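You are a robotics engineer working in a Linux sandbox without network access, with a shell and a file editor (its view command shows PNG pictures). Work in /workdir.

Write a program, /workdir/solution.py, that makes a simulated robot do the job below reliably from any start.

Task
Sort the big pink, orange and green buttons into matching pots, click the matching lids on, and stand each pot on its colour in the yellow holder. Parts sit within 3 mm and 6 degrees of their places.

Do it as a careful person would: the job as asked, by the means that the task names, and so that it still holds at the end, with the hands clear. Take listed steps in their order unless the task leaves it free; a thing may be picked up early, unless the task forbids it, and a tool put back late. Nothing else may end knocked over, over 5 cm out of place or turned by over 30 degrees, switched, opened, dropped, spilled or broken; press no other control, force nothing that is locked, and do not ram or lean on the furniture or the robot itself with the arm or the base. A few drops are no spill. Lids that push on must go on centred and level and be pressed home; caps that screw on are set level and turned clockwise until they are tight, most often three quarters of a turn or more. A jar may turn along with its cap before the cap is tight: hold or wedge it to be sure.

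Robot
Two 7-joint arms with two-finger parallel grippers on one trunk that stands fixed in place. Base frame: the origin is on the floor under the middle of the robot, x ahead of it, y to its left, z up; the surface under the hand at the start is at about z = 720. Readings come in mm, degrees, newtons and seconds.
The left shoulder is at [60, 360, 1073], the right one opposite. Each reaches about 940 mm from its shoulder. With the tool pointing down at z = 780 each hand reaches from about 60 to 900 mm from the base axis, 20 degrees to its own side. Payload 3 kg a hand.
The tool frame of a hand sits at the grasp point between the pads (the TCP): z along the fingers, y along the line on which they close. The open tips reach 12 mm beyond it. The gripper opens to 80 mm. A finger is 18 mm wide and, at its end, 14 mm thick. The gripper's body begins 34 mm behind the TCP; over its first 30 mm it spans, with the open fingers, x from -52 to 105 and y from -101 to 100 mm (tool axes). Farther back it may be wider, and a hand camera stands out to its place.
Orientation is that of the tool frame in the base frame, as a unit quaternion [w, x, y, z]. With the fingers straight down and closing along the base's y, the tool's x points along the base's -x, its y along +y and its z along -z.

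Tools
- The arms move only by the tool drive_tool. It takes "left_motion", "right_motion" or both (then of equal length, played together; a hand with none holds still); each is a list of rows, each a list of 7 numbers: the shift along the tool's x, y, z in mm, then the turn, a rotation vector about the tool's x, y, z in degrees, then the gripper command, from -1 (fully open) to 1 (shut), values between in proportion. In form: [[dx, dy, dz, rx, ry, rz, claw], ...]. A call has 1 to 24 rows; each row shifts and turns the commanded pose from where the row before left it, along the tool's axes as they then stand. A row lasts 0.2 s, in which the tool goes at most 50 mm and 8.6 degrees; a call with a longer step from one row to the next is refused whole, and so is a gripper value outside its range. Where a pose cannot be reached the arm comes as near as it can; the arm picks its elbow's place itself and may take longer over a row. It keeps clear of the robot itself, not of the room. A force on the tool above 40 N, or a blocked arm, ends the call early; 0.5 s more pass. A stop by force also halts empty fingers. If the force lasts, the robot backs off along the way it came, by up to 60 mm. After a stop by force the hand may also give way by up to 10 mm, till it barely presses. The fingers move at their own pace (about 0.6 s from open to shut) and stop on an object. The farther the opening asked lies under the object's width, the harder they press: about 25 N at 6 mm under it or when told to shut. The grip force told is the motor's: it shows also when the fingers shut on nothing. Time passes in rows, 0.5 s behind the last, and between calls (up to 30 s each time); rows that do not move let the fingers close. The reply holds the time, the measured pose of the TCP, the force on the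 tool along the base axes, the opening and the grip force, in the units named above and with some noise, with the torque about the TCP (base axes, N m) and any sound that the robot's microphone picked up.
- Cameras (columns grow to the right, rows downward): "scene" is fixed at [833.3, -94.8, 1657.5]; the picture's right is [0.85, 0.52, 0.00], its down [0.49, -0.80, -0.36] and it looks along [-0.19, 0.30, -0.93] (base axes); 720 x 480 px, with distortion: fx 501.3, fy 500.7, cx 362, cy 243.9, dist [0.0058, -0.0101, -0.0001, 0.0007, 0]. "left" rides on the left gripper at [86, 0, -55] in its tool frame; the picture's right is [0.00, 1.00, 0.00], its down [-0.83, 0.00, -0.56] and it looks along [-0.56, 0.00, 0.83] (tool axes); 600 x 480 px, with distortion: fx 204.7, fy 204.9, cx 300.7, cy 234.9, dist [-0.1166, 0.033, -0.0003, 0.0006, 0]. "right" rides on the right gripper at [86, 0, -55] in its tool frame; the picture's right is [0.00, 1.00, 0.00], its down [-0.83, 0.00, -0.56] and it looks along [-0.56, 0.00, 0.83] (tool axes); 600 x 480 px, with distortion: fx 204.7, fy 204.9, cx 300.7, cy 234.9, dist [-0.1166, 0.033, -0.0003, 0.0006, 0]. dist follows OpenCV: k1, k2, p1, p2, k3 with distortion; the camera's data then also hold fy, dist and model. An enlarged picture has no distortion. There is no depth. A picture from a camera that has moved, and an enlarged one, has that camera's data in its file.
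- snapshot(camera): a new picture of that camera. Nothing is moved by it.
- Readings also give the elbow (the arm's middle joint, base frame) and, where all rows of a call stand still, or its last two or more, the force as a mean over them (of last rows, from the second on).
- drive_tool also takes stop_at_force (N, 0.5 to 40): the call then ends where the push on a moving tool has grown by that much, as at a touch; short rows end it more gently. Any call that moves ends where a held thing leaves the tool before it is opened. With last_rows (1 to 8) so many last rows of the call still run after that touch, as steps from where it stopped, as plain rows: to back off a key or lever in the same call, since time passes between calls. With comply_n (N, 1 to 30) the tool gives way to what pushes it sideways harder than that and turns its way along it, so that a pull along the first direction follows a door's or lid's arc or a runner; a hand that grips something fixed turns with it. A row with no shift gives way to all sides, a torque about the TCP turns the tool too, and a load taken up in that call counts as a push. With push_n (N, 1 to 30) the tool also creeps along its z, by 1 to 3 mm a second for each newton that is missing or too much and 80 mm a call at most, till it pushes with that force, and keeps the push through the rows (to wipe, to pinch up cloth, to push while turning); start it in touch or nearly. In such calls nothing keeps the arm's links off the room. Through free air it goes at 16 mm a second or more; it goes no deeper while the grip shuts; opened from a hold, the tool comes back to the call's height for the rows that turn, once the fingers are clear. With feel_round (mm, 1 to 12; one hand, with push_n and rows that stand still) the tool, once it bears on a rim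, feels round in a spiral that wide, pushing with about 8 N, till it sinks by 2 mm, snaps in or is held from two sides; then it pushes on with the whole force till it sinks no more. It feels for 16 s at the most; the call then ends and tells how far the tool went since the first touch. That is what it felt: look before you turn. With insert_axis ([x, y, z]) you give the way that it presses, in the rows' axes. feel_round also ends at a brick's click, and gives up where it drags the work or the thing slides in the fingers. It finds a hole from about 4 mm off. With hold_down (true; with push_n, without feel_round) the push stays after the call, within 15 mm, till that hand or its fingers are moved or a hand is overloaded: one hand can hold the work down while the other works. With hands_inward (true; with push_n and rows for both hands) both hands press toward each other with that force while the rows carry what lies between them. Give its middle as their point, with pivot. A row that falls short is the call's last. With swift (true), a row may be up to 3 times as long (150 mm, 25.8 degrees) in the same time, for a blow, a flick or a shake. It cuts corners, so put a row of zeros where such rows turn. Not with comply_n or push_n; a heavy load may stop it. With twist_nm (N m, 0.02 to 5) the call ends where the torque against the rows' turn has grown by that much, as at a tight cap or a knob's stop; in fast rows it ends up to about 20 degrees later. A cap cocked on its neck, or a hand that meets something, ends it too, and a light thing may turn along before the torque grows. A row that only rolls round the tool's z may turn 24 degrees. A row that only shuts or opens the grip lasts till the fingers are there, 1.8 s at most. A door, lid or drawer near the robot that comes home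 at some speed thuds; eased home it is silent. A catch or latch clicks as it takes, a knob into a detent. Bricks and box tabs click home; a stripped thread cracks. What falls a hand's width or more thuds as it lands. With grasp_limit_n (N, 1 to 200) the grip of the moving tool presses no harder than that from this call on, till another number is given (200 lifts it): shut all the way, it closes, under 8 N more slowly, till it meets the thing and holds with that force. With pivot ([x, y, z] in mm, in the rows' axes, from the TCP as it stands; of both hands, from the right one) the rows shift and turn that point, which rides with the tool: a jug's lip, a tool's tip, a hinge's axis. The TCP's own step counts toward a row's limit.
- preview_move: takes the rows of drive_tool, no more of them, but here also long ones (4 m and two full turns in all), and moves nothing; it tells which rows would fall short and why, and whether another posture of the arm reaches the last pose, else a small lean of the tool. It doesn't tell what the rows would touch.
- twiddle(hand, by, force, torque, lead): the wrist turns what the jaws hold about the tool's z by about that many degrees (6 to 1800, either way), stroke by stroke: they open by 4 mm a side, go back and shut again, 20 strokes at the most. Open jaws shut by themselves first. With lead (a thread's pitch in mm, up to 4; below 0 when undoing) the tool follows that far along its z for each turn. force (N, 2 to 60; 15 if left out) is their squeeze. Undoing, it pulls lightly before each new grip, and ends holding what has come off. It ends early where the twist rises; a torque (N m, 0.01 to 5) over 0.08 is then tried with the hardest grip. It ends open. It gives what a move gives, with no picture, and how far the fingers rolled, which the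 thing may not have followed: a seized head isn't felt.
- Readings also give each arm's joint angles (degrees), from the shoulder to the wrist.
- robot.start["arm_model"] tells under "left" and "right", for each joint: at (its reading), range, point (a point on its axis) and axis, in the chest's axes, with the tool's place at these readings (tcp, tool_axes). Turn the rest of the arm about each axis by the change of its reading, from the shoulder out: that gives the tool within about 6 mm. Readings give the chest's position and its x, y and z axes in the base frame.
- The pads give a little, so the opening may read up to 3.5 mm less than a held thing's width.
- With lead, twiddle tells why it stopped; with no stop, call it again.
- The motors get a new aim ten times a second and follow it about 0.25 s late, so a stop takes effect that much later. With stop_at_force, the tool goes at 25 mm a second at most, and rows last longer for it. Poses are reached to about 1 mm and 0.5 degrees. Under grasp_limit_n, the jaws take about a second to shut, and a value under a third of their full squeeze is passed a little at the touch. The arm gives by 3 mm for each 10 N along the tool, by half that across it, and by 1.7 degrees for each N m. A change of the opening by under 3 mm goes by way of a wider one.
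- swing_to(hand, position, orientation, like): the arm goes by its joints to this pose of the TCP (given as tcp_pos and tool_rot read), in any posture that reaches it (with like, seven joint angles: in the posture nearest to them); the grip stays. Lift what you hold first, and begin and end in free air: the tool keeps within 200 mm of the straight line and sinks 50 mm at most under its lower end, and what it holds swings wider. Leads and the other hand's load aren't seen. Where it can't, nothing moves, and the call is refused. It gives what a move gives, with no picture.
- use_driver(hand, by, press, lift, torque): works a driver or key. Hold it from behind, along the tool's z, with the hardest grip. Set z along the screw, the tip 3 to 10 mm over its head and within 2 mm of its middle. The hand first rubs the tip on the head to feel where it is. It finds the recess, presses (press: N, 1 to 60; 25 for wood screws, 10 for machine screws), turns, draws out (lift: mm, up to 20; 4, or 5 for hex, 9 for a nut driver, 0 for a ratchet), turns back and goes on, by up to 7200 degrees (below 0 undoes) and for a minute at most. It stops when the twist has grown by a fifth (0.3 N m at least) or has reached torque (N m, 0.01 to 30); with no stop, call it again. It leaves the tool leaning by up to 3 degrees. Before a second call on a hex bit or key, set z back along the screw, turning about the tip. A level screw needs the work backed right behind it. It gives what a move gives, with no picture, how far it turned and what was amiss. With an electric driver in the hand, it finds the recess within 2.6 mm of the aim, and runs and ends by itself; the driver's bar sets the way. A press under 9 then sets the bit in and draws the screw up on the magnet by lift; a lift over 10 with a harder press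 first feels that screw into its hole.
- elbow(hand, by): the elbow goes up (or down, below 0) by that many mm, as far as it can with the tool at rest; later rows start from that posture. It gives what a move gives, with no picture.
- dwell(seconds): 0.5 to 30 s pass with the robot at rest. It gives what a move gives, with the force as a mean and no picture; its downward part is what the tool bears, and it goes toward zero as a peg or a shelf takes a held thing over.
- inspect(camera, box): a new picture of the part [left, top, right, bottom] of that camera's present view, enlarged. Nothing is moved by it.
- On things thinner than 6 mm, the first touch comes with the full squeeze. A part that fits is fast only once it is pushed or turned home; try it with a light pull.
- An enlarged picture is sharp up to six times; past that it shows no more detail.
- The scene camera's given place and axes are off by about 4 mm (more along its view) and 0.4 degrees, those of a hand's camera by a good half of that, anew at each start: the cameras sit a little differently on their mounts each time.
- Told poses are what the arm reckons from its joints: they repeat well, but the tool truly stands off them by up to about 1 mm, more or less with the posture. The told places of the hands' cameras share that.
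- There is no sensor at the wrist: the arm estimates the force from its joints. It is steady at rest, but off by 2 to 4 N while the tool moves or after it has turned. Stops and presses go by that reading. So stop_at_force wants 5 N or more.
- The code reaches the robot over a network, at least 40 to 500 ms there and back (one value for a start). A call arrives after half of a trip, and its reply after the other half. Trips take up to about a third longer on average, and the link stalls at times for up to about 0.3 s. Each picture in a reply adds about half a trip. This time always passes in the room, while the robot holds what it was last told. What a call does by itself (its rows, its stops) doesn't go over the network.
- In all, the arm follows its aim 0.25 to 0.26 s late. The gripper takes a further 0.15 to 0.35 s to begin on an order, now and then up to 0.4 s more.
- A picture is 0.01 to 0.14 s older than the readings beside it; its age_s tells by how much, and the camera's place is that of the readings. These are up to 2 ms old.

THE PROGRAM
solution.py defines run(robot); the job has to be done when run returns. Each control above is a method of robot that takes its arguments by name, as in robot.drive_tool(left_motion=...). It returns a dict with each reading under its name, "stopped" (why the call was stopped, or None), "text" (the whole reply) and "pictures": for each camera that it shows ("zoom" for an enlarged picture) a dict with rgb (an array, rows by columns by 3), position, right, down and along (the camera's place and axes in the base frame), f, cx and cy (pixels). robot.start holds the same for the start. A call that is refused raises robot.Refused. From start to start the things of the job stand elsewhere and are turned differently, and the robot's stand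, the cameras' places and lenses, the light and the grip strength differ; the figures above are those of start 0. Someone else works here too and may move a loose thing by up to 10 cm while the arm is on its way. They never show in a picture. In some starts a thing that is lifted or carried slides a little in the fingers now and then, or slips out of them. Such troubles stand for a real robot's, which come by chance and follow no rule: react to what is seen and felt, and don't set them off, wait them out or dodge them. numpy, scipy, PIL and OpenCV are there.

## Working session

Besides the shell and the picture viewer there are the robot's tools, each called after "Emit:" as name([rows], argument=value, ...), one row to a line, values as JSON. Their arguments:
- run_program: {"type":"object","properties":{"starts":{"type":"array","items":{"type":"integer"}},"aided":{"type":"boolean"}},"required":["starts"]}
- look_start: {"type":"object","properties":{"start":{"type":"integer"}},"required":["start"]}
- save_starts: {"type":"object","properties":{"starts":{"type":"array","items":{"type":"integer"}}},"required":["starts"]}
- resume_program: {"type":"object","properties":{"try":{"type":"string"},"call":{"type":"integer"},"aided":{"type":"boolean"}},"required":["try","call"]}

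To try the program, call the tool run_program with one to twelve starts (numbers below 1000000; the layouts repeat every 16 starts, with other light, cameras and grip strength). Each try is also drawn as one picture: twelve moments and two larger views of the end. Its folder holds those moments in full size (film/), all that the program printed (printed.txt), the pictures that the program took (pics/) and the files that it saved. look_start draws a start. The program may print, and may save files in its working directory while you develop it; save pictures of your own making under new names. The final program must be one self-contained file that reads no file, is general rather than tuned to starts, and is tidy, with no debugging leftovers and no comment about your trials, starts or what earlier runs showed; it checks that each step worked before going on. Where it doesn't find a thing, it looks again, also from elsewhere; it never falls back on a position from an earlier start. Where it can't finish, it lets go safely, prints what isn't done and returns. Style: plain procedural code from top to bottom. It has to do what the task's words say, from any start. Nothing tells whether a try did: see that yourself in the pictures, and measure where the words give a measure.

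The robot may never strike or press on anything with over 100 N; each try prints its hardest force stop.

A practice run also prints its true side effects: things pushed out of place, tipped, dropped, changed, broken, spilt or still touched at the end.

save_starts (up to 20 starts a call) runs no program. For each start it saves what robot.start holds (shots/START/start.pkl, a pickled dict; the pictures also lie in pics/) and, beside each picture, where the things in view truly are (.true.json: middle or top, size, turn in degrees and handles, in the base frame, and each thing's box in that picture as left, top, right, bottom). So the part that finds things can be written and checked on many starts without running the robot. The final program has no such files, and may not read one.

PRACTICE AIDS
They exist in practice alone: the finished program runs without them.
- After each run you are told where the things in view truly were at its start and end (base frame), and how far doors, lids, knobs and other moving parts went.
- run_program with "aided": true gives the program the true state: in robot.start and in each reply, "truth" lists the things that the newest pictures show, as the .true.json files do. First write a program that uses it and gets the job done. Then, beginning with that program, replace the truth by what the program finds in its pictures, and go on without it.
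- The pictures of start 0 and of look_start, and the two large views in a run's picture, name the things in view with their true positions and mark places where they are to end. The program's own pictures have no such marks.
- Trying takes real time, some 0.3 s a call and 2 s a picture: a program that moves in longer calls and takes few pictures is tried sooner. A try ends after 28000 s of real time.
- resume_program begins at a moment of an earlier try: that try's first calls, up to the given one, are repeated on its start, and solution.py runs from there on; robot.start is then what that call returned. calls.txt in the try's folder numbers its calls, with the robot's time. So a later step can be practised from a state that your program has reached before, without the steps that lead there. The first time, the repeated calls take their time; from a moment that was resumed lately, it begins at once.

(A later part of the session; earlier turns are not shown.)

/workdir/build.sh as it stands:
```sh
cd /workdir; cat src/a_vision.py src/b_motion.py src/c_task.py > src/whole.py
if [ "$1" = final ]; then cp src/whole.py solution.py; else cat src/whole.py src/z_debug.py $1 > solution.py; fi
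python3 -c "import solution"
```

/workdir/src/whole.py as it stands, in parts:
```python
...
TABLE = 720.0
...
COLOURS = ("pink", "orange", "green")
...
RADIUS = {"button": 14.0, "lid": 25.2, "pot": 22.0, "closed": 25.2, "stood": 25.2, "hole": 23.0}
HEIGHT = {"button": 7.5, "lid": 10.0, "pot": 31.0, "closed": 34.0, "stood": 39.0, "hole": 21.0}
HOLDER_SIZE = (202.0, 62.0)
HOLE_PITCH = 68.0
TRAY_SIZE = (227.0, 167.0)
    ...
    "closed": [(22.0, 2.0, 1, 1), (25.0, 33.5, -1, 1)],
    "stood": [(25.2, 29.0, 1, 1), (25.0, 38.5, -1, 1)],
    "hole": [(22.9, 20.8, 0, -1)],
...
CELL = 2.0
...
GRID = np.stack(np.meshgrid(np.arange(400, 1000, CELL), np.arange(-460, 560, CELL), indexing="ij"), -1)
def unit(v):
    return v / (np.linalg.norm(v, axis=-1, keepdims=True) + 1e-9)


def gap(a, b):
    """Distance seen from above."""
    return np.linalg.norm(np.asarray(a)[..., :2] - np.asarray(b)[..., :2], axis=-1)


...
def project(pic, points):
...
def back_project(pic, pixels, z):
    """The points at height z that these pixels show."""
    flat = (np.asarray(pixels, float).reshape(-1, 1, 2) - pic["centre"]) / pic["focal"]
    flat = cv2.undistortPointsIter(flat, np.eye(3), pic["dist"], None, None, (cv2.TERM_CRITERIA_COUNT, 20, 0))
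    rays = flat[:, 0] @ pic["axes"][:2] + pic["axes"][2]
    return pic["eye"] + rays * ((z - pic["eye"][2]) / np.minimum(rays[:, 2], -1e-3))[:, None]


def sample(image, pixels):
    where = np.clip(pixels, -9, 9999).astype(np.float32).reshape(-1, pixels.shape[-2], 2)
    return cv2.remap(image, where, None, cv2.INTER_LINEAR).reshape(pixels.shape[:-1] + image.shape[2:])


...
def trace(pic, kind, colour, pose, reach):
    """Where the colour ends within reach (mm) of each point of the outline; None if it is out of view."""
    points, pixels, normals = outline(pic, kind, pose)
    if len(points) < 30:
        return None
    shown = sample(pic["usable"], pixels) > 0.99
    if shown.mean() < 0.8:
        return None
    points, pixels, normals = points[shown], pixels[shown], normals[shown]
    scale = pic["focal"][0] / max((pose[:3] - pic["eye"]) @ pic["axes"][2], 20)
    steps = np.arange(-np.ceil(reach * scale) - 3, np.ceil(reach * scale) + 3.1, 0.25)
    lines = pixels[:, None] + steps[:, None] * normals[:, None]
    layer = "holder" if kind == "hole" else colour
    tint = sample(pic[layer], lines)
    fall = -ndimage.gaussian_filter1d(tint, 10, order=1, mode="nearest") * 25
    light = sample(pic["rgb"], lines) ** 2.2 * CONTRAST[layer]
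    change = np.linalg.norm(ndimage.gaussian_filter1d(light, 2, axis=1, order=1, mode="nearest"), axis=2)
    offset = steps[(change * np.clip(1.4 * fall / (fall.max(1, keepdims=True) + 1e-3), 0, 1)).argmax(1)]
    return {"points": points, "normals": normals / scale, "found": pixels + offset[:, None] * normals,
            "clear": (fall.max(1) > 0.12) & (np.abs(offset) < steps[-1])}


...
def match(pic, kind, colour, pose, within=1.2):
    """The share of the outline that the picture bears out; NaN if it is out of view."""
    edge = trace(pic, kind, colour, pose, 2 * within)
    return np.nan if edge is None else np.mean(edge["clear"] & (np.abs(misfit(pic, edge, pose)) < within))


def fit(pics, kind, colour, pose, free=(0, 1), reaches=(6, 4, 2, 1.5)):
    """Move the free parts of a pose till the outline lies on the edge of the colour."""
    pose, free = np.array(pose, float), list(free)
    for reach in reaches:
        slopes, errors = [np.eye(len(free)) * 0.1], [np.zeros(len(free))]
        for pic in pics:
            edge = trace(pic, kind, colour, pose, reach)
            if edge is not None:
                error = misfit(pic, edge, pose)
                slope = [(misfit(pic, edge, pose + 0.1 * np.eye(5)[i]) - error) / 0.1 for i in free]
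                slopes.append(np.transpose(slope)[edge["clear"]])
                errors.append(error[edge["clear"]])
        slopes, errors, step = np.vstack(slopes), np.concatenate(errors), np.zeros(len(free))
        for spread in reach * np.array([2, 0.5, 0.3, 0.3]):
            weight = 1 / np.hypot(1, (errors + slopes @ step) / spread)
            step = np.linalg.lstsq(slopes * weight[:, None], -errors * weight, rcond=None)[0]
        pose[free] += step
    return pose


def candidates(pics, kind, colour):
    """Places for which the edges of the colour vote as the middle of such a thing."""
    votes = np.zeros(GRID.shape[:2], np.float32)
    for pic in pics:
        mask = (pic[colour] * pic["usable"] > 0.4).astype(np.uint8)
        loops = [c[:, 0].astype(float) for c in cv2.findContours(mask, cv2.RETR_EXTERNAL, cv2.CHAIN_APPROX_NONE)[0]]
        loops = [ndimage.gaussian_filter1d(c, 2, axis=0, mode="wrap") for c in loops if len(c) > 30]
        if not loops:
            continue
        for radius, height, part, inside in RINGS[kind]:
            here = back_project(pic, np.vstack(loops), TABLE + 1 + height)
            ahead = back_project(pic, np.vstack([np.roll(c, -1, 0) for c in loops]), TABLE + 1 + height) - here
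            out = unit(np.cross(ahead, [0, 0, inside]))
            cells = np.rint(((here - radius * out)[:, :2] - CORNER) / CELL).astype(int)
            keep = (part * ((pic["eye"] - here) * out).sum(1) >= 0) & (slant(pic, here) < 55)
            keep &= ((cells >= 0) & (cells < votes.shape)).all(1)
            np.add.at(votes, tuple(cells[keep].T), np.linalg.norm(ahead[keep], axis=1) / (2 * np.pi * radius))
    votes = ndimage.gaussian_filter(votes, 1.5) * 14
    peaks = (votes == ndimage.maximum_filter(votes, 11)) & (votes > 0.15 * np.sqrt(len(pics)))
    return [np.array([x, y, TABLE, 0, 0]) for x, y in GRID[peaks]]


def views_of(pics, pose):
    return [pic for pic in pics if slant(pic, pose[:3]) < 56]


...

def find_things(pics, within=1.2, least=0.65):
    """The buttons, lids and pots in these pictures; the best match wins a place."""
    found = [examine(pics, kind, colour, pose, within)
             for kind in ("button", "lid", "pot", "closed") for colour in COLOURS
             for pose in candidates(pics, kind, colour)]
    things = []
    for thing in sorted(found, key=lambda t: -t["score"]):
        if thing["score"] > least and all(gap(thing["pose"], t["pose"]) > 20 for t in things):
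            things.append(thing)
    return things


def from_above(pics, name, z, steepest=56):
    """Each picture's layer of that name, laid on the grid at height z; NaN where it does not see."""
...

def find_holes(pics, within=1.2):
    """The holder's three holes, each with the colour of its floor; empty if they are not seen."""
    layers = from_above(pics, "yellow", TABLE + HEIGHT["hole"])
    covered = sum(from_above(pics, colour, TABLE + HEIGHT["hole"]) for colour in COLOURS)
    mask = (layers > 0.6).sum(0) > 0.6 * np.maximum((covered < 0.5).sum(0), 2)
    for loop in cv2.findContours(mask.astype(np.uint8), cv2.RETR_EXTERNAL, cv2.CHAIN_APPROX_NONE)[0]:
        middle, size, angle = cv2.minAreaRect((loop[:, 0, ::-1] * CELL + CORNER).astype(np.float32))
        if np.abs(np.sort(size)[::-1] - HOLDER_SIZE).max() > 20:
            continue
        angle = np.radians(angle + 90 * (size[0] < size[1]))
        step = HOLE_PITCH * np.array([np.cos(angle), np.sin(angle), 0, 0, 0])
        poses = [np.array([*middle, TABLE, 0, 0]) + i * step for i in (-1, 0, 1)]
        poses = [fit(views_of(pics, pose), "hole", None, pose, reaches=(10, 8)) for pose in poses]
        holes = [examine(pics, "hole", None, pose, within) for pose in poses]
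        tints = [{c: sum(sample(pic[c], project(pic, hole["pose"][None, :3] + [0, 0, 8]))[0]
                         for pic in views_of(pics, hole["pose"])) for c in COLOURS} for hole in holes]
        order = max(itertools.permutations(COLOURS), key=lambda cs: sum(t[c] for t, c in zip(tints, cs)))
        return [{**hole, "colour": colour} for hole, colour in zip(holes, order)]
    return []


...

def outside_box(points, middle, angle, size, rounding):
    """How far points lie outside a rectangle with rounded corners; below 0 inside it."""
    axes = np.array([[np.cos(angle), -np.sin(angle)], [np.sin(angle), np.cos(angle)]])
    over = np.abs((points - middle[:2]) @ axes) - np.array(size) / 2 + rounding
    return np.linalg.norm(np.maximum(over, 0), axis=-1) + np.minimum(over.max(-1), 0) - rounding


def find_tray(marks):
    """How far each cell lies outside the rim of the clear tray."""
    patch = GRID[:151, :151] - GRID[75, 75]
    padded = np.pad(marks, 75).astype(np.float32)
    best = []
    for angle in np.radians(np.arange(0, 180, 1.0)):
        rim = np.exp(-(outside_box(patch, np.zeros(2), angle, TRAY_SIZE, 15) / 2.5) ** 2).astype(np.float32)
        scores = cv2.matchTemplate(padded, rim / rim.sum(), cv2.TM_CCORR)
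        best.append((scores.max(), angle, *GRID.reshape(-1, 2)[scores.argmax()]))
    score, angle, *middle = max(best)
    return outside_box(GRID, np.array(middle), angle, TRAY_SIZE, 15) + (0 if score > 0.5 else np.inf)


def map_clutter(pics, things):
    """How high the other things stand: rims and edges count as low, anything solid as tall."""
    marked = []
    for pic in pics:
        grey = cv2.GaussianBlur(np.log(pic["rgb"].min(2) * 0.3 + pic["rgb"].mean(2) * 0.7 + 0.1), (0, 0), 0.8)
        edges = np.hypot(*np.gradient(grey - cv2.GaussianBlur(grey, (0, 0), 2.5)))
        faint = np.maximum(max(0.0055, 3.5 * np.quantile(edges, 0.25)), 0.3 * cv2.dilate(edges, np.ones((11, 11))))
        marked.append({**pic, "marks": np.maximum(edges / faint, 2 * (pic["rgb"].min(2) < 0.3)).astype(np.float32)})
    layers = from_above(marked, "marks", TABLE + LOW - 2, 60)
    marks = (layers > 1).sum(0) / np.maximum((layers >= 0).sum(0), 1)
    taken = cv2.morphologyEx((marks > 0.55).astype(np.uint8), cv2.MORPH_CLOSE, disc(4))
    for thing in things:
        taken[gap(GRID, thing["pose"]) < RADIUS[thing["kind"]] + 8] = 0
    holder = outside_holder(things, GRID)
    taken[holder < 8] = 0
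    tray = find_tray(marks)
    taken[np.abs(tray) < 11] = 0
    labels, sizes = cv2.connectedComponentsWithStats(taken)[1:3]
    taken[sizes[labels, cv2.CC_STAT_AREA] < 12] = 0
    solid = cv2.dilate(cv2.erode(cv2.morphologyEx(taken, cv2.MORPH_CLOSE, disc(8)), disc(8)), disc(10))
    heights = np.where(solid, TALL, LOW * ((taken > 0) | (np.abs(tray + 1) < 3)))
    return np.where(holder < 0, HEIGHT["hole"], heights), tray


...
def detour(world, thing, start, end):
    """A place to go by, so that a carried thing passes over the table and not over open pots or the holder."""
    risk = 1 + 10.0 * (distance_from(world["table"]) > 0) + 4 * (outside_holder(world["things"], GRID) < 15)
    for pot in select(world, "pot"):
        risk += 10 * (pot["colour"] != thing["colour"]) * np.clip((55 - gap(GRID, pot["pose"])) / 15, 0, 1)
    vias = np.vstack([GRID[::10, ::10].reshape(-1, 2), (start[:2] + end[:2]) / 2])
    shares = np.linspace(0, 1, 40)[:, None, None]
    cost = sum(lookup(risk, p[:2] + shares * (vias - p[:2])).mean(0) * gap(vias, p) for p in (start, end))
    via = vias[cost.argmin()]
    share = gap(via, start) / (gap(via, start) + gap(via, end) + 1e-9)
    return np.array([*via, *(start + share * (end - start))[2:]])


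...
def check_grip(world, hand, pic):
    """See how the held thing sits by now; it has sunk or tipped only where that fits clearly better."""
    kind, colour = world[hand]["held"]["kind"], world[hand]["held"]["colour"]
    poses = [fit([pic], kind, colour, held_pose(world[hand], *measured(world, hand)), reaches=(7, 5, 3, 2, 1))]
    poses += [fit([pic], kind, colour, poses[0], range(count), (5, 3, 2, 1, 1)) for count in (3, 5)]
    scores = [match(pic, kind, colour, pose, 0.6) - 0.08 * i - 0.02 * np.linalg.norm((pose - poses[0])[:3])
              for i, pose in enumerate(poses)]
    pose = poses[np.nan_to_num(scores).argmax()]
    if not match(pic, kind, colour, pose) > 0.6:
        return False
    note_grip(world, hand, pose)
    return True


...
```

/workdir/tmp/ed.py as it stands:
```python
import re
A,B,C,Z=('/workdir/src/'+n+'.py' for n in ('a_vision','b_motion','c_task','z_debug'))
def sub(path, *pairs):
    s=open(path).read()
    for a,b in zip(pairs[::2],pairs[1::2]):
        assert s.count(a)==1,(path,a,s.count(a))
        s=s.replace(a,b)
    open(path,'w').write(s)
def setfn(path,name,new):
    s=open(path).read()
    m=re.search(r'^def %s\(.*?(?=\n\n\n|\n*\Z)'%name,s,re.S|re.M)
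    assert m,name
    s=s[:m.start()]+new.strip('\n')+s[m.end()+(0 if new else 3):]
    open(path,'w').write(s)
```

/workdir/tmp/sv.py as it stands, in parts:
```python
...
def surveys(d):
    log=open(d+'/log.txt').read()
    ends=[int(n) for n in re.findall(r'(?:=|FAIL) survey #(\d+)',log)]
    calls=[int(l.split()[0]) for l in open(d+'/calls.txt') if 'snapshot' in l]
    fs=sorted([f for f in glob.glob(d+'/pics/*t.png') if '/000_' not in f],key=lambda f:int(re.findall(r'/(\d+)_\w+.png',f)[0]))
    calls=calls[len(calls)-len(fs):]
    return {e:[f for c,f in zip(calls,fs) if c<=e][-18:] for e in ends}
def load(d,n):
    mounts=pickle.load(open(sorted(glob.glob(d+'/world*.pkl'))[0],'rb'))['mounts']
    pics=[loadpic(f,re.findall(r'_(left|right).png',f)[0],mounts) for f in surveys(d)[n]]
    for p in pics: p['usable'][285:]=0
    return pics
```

View /workdir/tmp/a.png

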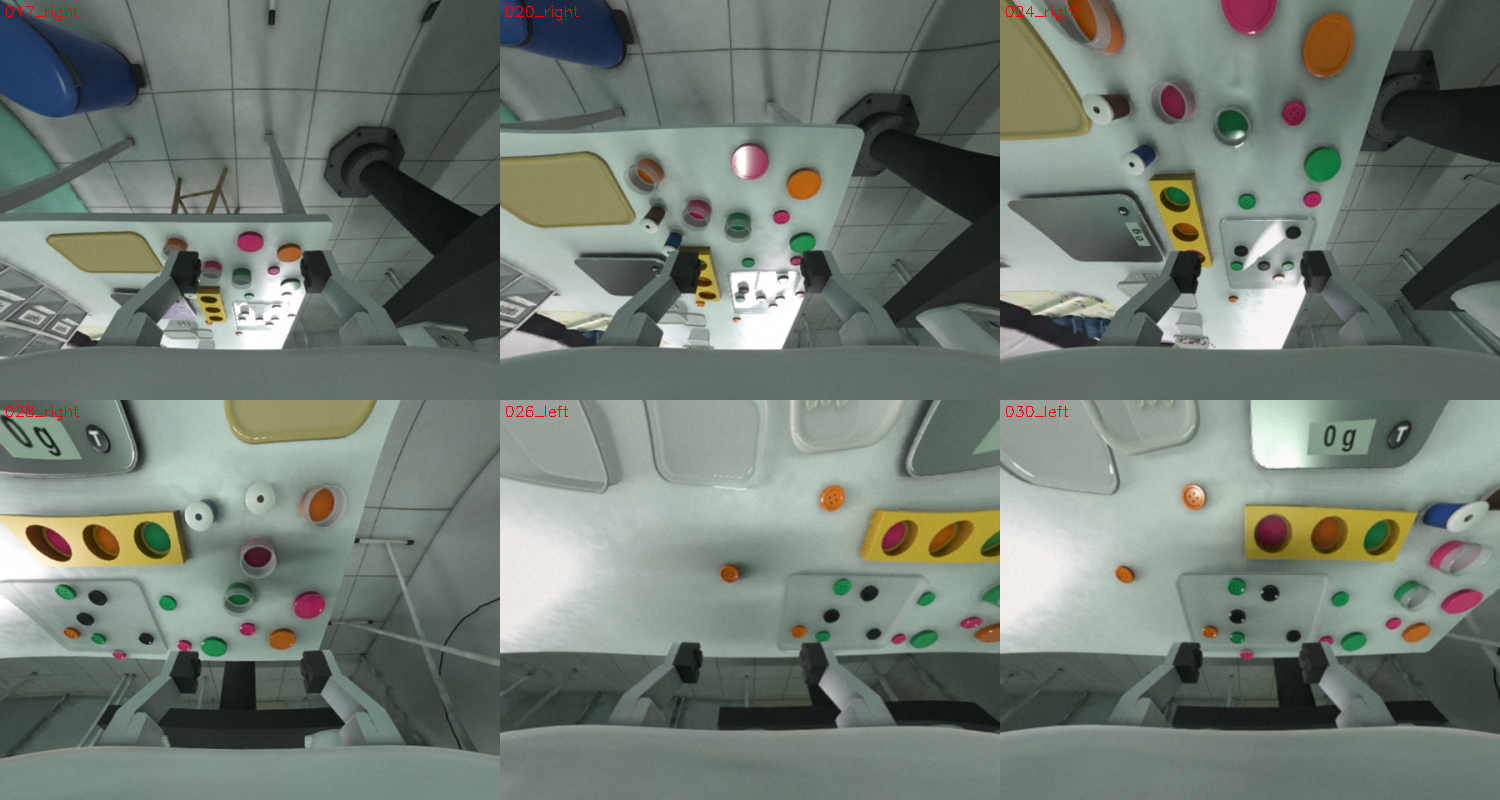

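```bash
cd /workdir && rm -rf src_v2 && cp -r src src_v2 && cd tmp && python3 - <<'E'
from ed import *
sub(A,'"stood": [(25.2, 29.0, 1, 1), (25.0, 38.5, -1, 1)],','"stood": [(25.0, 38.5, -1, 1)],','if len(points) < 30:','if len(points) < 24:',
 'def candidates(pics, kind, colour):\n    """Places for which the edges of the colour vote as the middle of such a thing."""','def candidates(pics, kind, colour, z):\n    """Places at height z for which the edges of the colour vote as the foot of such a thing."""',
 'here = back_project(pic, np.vstack(loops), TABLE + 1 + height)','here = back_project(pic, np.vstack(loops), z + 1 + height)',
 'for c in loops]), TABLE + 1 + height) - here','for c in loops]), z + 1 + height) - here',
 'np.array([x, y, TABLE, 0, 0]) for x, y in GRID[peaks]','np.array([x, y, z, 0, 0]) for x, y in GRID[peaks]')
setfn(A,'examine','''
def examine(pics, kind, colour, pose, within=1.2, free=3):
    """Fit a thing to all pictures that show its place, and score how well they bear it out."""
    views = views_of(pics, pose)
    pose = fit(views, kind, colour, pose, free)
    shares = np.array([match(pic, kind, colour, pose, within) for pic in views])
    shares = np.sort(shares[~np.isnan(shares)])
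    score = shares[len(shares) // 3:].mean() if len(shares) >= 2 else 0
    return {"kind": kind, "colour": colour, "pose": pose, "score": score}


def overlap(a, b):
    """Whether two fits tell of the same patch of colour; what lies on a pot's rim is a thing of its own."""
    low, high = sorted((a, b), key=lambda thing: thing["pose"][2])
    on_rim = low["kind"] == "pot" and high["pose"][2] > low["pose"][2] + HEIGHT["pot"] - 4
    return a["colour"] == b["colour"] and gap(a["pose"], b["pose"]) < 20 and not on_rim
''')
setfn(A,'find_things','''
def find_things(pics, known, within=1.2):
    """The known things and the further buttons, lids and pots in these pictures; the best match wins a place."""
    found = [examine(pics, kind, colour, pose, within)
             for kind in ("button", "lid", "pot", "closed") for colour in COLOURS
             for pose in candidates(pics, kind, colour, TABLE)]
    things = list(known)
    for thing in sorted(found, key=lambda t: 0.2 * (t["kind"] == "button") - t["score"]):
        if thing["score"] > 0.65 and not any(overlap(thing, other) for other in things):
            things.append(thing)
    return things
''')
sub(A,'def fit(pics, kind, colour, pose, free=(0, 1), reaches=(6, 4, 2, 1.5)):\n    """Move the free parts of a pose till the outline lies on the edge of the colour."""\n    pose, free = np.array(pose, float), list(free)',
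 'def fit(pics, kind, colour, pose, free=2, reaches=(6, 4, 2, 1.5)):\n    """Change the first few (free) numbers of a pose till the outline lies on the edge of the colour."""\n    pose = np.array(pose, float)',
 '[np.eye(len(free)) * 0.1], [np.zeros(len(free))]','[np.eye(free) * 0.1], [np.zeros(free)]','for i in free]','for i in range(free)]','np.concatenate(errors), np.zeros(len(free))','np.concatenate(errors), np.zeros(free)','pose[free] += step','pose[:free] += step')
setfn(A,'find_holes','''
def outside_box(points, size, rounding):
    """How far points lie outside a rectangle with rounded corners about the origin; below 0 inside it."""
    over = np.abs(points) - np.array(size) / 2 + rounding
    return np.linalg.norm(np.maximum(over, 0), axis=-1) + np.minimum(over.max(-1), 0) - rounding


def box_frame(points, middle, along):
    """Points in the frame of a box with this middle and this long axis."""
    return (points - middle) @ np.array([[along[0], -along[1]], [along[1], along[0]]])


def best_place(layer, pattern):
    """Where a pattern, which gives weights to points in its own frame, fits a map best: score, middle, long axis."""
    patch = GRID[:151, :151] - GRID[75, 75]
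    padded = np.pad(layer, 75).astype(np.float32)
    places = []
    for angle in np.radians(np.arange(0, 180, 1.0)):
        along = np.array([np.cos(angle), np.sin(angle)])
        weights = pattern(box_frame(patch, 0, along)).astype(np.float32)
        scores = cv2.matchTemplate(padded, weights / np.abs(weights).sum(), cv2.TM_CCORR)
        places.append((scores.max(), GRID.reshape(-1, 2)[scores.argmax()], along))
    return max(places, key=lambda place: place[0])


def holder_pattern(points):
    outside = outside_box(points, HOLDER_SIZE, 1)
    from_holes = np.min([gap(points, [i * HOLE_PITCH, 0]) for i in (-1, 0, 1)], axis=0) - RADIUS["hole"]
    return np.clip(np.minimum(-outside, from_holes) / CELL, -1, 1) * (outside < 10)


def tray_pattern(points):
    return np.exp(-(outside_box(points, TRAY_SIZE, 15) / 2.5) ** 2)


def find_holes(pics, within=1.2):
    """The holder's three holes, each with the colour that shows in it; empty if the holder is not seen."""
    yellow = (from_above(pics, "yellow", TABLE + HEIGHT["hole"]) > 0.6).sum(0)
    shown = (sum(from_above(pics, colour, TABLE + HEIGHT["hole"]) for colour in COLOURS) < 0.5).sum(0)
    score, middle, along = best_place(2 * np.minimum(yellow / np.maximum(shown, 2), 1) ** 2 - 1, holder_pattern)
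    if score < 0.4:
        return []
    holes = []
    for i in (-1, 0, 1):
        pose = np.array([*(middle + i * HOLE_PITCH * along), TABLE, 0, 0])
        hole = examine(pics, "hole", None, pose, within, free=2)
        holes.append(hole if hole["score"] > 0.75 else {**hole, "pose": pose})
        holes[-1]["dev"] = (score, hole["pose"] - pose)
    tints = [{c: sum(sample(pic[c], project(pic, hole["pose"][None, :3] + [0, 0, 8]))[0]
                     for pic in views_of(pics, hole["pose"])) for c in COLOURS} for hole in holes]
    order = max(itertools.permutations(COLOURS), key=lambda cs: sum(t[c] for t, c in zip(tints, cs)))
    return [{**hole, "colour": colour} for hole, colour in zip(holes, order)]
''')
s=open(A).read()
i=s.rindex('def outside_box(points, middle'); j=s.index('def find_tray')
open(A,'w').write(s[:i]+s[j:])
setfn(A,'find_tray','''
def find_tray(marks):
    """How far each cell lies outside the rim of the clear tray."""
    score, middle, along = best_place(marks, tray_pattern)
    return outside_box(box_frame(GRID, middle, along), TRAY_SIZE, 15) + (0 if score > 0.5 else np.inf)
''')
setfn(A,'outside_holder','''
def outside_holder(things):
    """How far each cell lies outside the holder."""
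    holes = [thing["pose"][:2] for thing in things if thing["kind"] == "hole"]
    return outside_box(box_frame(GRID, holes[1], unit(holes[2] - holes[0])), HOLDER_SIZE, 1)
''')
sub(A,'outside_holder(things, GRID)','outside_holder(things)')
sub(C,'outside_holder(world["things"], GRID)','outside_holder(world["things"])','poses[0], range(count), (5','poses[0], count, (5')
E
cd /workdir && sh build.sh && cat > tmp/t9.py <<'E'
import sys,glob,time,numpy as np
sys.path[:0]=['/workdir/tmp','/workdir/src']
import whole as V, sv
np.set_printoptions(precision=1,suppress=True,linewidth=250)
for d in sys.argv[1:]:
    ns=list(sv.surveys(d))
    for n in (ns[:1]+ns[3:] if len(ns)>6 else ns[-1:]):
        pics=sv.load(d,n); holes=V.find_holes(pics)
        if not holes: print(d,n,'none'); continue
        st=[V.examine(pics,'stood',h['colour'],h['pose']) for h in holes]
        print(d[5:],n,'%.2f'%holes[0]['dev'][0],' | '.join('%s %.2f %s st %.2f %s'%(h['colour'][0],h['score'],h['dev'][1][:2],s['score'],(s['pose']-h['pose'])[:3]) for h,s in zip(holes,st)),flush=True)
E
(python3 tmp/t9.py runs/010_start{9,10,12,13,14} > tmp/o1.txt & python3 tmp/t9.py runs/010_start{11,23,15,18,20} > tmp/o2.txt; wait); cat tmp/o1.txt tmp/o2.txt
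```

```text
010_start9 29 0.63 g 1.00 [ 0.2 -0.1] st 0.00 [-10.1   1.   -0.1] | o 1.00 [-0.8 -0.1] st 0.18 [ 0.8  8.9 -7.2] | p 1.00 [-1.9 -0.1] st 0.00 [0. 0. 0.]
010_start9 374 0.73 g 0.32 [-0.1 -0.1] st 1.00 [-0.9 -0.3 -0.1] | o 1.00 [-1.  -0.3] st 0.15 [ 0.1  8.7 -7. ] | p 1.00 [-2.  -0.3] st 0.00 [0. 0. 0.]
010_start9 422 0.70 g 0.31 [-0.2  0.3] st 1.00 [-1.  -0.5 -0.2] | o 1.00 [-0.9 -0.3] st 0.11 [-14.9   3.4   8.9] | p 0.30 [-1.3 -0.3] st 0.99 [-1.7 -0.6 -0.2]
010_start9 452 0.74 g 0.32 [-0.4 -0.6] st 0.98 [-0.5 -0.4  0. ] | o 0.97 [-0.7 -0.5] st 0.13 [ 0.9 10.2 -2.4] | p 0.24 [-1.4 -0.6] st 1.00 [-1.4 -0.8  0.1]
010_start9 492 0.62 g 0.35 [ 1.  -0.4] st 1.00 [ 0.2 -0.4 -0.1] | o 0.69 [ 1.3 -0.5] st 0.17 [ 4.5 13.1  7.1] | p 0.71 [ 1.3 -0.3] st 0.22 [ 0.8 -3.5 -8. ]
010_start9 548 0.64 g 0.35 [1.3 0.1] st 0.99 [-0.2 -0.5 -0.2] | o 0.69 [ 1.  -0.5] st 0.19 [ 4.7 12.   6.5] | p 0.72 [ 1.2 -0.2] st 0.21 [-2.1 -6.9 -9.8]
010_start9 604 0.75 g 0.24 [-1.  -0.9] st 0.99 [-0.4 -0.3 -0.1] | o 0.98 [-0.7 -0.2] st 0.12 [ 0.4  9.3 -3.3] | p 0.30 [-1.5 -0.3] st 1.00 [-0.9  0.4 -0.1]
010_start10 452 0.69 g 0.27 [ 0.  -1.1] st 0.97 [-0.  -0.9  0.3] | o 0.21 [-0.7 -3.9] st 0.80 [ 0.2 -1.1  0.1] | p 0.38 [ 0.1 -1. ] st 0.93 [-0.1 -0.3 -0.1]
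010_start12 29 0.66 g 1.00 [0.9 0.1] st 0.00 [0. 0. 0.] | o 1.00 [0.8 0. ] st 0.10 [-4.7  7.2 -2.8] | p 1.00 [ 0.9 -0. ] st 0.00 [0. 0. 0.]
010_start12 341 0.77 g 0.40 [0.7 0.3] st 0.98 [ 0.7 -0.  -0.4] | o 1.00 [0.9 0.1] st 0.13 [-12.4   4.8   0.3] | p 1.00 [ 1.  -0.1] st 0.00 [0. 0. 0.]
010_start12 371 0.75 g 0.37 [ 0.2 -0.2] st 1.00 [ 0.8 -0.1 -0.2] | o 0.99 [0.8 0. ] st 0.13 [8.1 5.6 4.4] | p 1.00 [ 0.9 -0.1] st 0.00 [0. 0. 0.]
010_start12 440 0.60 g 0.23 [ 1.2 -2.9] st 0.93 [ 0.8 -0.3 -0.1] | o 0.28 [ 0.9 -0.6] st 0.86 [ 0.7  0.7 -0.3] | p 0.28 [ 1.3 -0.3] st 0.98 [ 1.4 -0.8 -0.1]
010_start12 470 0.62 g 0.37 [ 1.1 -0.6] st 0.99 [ 0.8 -0.2 -0.1] | o 0.30 [ 0.8 -0.7] st 0.83 [ 0.9  0.9 -0.4] | p 0.33 [ 1.  -0.4] st 0.96 [ 1.6 -0.5 -0.2]
010_start12 500 0.60 g 0.31 [ 0.2 -1.3] st 0.99 [ 0.8 -0.2 -0.1] | o 0.32 [ 0.7 -1.1] st 0.83 [ 0.9  0.6 -0.3] | p 0.40 [ 0.9 -0.6] st 0.95 [ 1.5 -0.9 -0.3]
010_start12 530 0.61 g 0.26 [ 1.2 -2.7] st 0.95 [ 0.8 -0.4 -0. ] | o 0.27 [ 0.9 -0.8] st 0.88 [ 0.7  0.6 -0.3] | p 0.27 [ 1.  -0.1] st 0.98 [ 1.5 -1.  -0.5]
010_start13 428 0.70 g 0.39 [-0.9  0.4] st 0.98 [-0.8 -0.5  0.5] | o 0.19 [-3.3 -1.4] st 0.83 [-1.9  0.7  0.5] | p 0.30 [-1.1  0.8] st 0.90 [-1.5  1.2  0.3]
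010_start14 491 0.59 g 0.40 [-0.8 -0.8] st 0.99 [ 0.5 -1.  -0.1] | o 0.29 [-0.1 -1. ] st 0.82 [ 0.3 -0.1 -0.4] | p 0.41 [ 0.3 -1.1] st 0.90 [ 1.8 -0.4 -0.3]
010_start11 29 0.80 g 0.99 [-0.5  1.8] st 0.05 [ 9.2 -3.1 -9.4] | o 0.97 [-0.4  1.3] st 0.31 [ -0.7  -4.  -34.9] | p 1.00 [-0.3  1.1] st 0.01 [ 9.1 11.8 -2.7]
010_start11 316 0.81 g 1.00 [-0.7 -0.4] st 0.05 [ 9.6 -1.5 -7.1] | o 0.97 [-0.2 -0.7] st 0.61 [ -1.   -0.4 -20. ] | p 1.00 [-0.1 -0.8] st 0.03 [10.5 -5.2 -1.6]
010_start11 398 0.60 g 1.00 [0.5 1.8] st 0.00 [0. 0. 0.] | o 0.21 [-2.   0.1] st 0.82 [-1.5  1.2 -0.3] | p 0.35 [-2.9  0.6] st 0.95 [-2.5  2.  -0.5]
010_start11 444 0.64 g 0.95 [0.4 1.1] st 0.00 [0. 0. 0.] | o 0.37 [-2.3 -4. ] st 0.86 [-1.2  0.3  0.1] | p 0.33 [-2.   0.4] st 0.96 [-2.6  1.3  0.1]
010_start11 493 0.65 g 1.00 [0.5 1.6] st 0.04 [ 9.7 -2.8 -2.4] | o 0.19 [-1.7  1.4] st 0.82 [-1.2  1.  -0.4] | p 0.38 [-2.4  0.8] st 0.98 [-2.4  1.8 -0.3]
010_start11 544 0.60 g 1.00 [0.6 1.7] st 0.00 [0. 0. 0.] | o 0.22 [-2.  -0.1] st 0.82 [-1.4  1.3 -0.2] | p 0.35 [-2.8  0.9] st 0.98 [-2.7  2.  -0.2]
010_start11 596 0.64 g 0.97 [ 0.4 -0.6] st 0.00 [0. 0. 0.] | o 0.29 [-2.1 -4.7] st 0.89 [-1.  -1.1 -0.3] | p 0.33 [-1.7 -0.8] st 0.99 [-2.3 -0.1 -0.4]
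010_start23 29 0.85 g 0.99 [ 0.2 -0.2] st 0.00 [0. 0. 0.] | o 1.00 [-0.4 -0.6] st 0.61 [ -1.5   0.  -19.2] | p 1.00 [-1.  -0.8] st 0.00 [0. 0. 0.]
010_start23 298 0.83 g 0.96 [-0.   0.2] st 0.00 [0. 0. 0.] | o 1.00 [-0.6  0. ] st 0.60 [ -1.4   0.  -19.6] | p 1.00 [-1.3 -0.1] st 0.00 [0. 0. 0.]
010_start23 376 0.82 g 1.00 [-0.   0.3] st 0.00 [0. 0. 0.] | o 1.00 [-0.6  0.1] st 0.65 [ -0.5  -0.1 -20.8] | p 1.00 [-1.2 -0.2] st 0.33 [  4.7   0.7 -41.7]
010_start23 420 0.81 g 1.00 [-0. -0.] st 0.32 [ -6.9  -2.2 -33.1] | o 1.00 [-0.6 -0.2] st 0.24 [-1.2 10.3 -7.5] | p 1.00 [-1.4 -0.5] st 0.00 [0. 0. 0.]
010_start23 462 0.83 g 0.96 [0.1 0.2] st 0.00 [0. 0. 0.] | o 1.00 [-0.6 -0. ] st 0.37 [  1.4   8.  -31. ] | p 1.00 [-1.2 -0.2] st 0.00 [0. 0. 0.]
010_start23 512 0.84 g 0.29 [-2.7  0.4] st 1.00 [-1.3  0.5 -0.2] | o 1.00 [-0.6  0.3] st 0.17 [  3.2   2.5 -28.9] | p 1.00 [0.  0.1] st 0.00 [0. 0. 0.]
010_start23 561 0.80 g 0.30 [-1.3  0.4] st 0.96 [-0.3  0.3  0.1] | o 1.00 [-0.6  0. ] st 0.21 [-1.4 12.5 -4.7] | p 0.23 [-3.7 -1.6] st 1.00 [-0.8 -0.  -0.3]
010_start15 428 0.68 g 0.24 [-1.3 -1.6] st 0.99 [0.2 0.3 0.1] | o 0.22 [ 0.3 -1. ] st 0.78 [1.7 0.3 0.1] | p 0.29 [-0.4 -0.2] st 0.98 [-0.7  0.8 -0.1]
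010_start18 29 0.78 g 0.99 [1.2 0.2] st 0.04 [  8.4  -4.  -11. ] | o 1.00 [0.9 0.2] st 0.63 [  0.7  -0.5 -21.1] | p 1.00 [0.4 0.3] st 0.00 [0. 0. 0.]
010_start18 414 0.70 g 0.32 [-1.  -0.7] st 0.98 [ 0.5  0.3 -1. ] | o 0.97 [0.7 0.6] st 0.05 [ 3.5 12.9  2.2] | p 0.35 [ 0.8 -0.1] st 0.98 [ 1.9  0.6 -0.8]
010_start18 470 0.69 g 0.33 [-0.8 -1.2] st 1.00 [ 0.6  0.3 -0.8] | o 0.96 [0.5 0.3] st 0.06 [-4.9  5.2  0.5] | p 0.32 [ 0.6 -0.9] st 1.00 [ 1.8  0.4 -1. ]
010_start18 513 0.73 g 0.34 [0.7 0.7] st 1.00 [ 1.7  0.4 -1. ] | o 0.97 [0.6 0.7] st 0.08 [ 3.  11.5 -2.4] | p 0.27 [-0.8 -0.6] st 1.00 [ 0.6  0.6 -0.7]
010_start18 557 0.70 g 0.35 [-0.7 -0.6] st 0.99 [ 0.4  0.4 -0.9] | o 0.95 [0.6 0.7] st 0.07 [-1.4  7.2  6.9] | p 0.34 [0.7 0. ] st 0.98 [ 1.9  0.7 -1. ]
010_start18 601 0.69 g 0.35 [-0.9 -0.8] st 0.98 [ 0.3  0.4 -0.8] | o 0.97 [0.3 0.3] st 0.10 [ -0.3 -16.5  12.4] | p 0.31 [ 0.2 -1. ] st 0.99 [ 1.5  0.6 -0.9]
010_start18 652 0.64 g 0.31 [0.4 0.4] st 1.00 [ 1.8  0.2 -0.9] | o 0.35 [-0.4 -3.3] st 0.80 [ 0.8 -0.1 -0.9] | p 0.29 [-1.  -0.3] st 1.00 [ 0.6  0.5 -0.9]
010_start20 410 0.70 g 0.23 [-0.5 -0.9] st 1.00 [-0.  -0.1 -0.2] | o 0.32 [-1.  -1.4] st 0.85 [ 0.1  0.9 -0.3] | p 0.38 [-2.  -0.1] st 0.97 [-1.1 -0.3 -0.3]
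```

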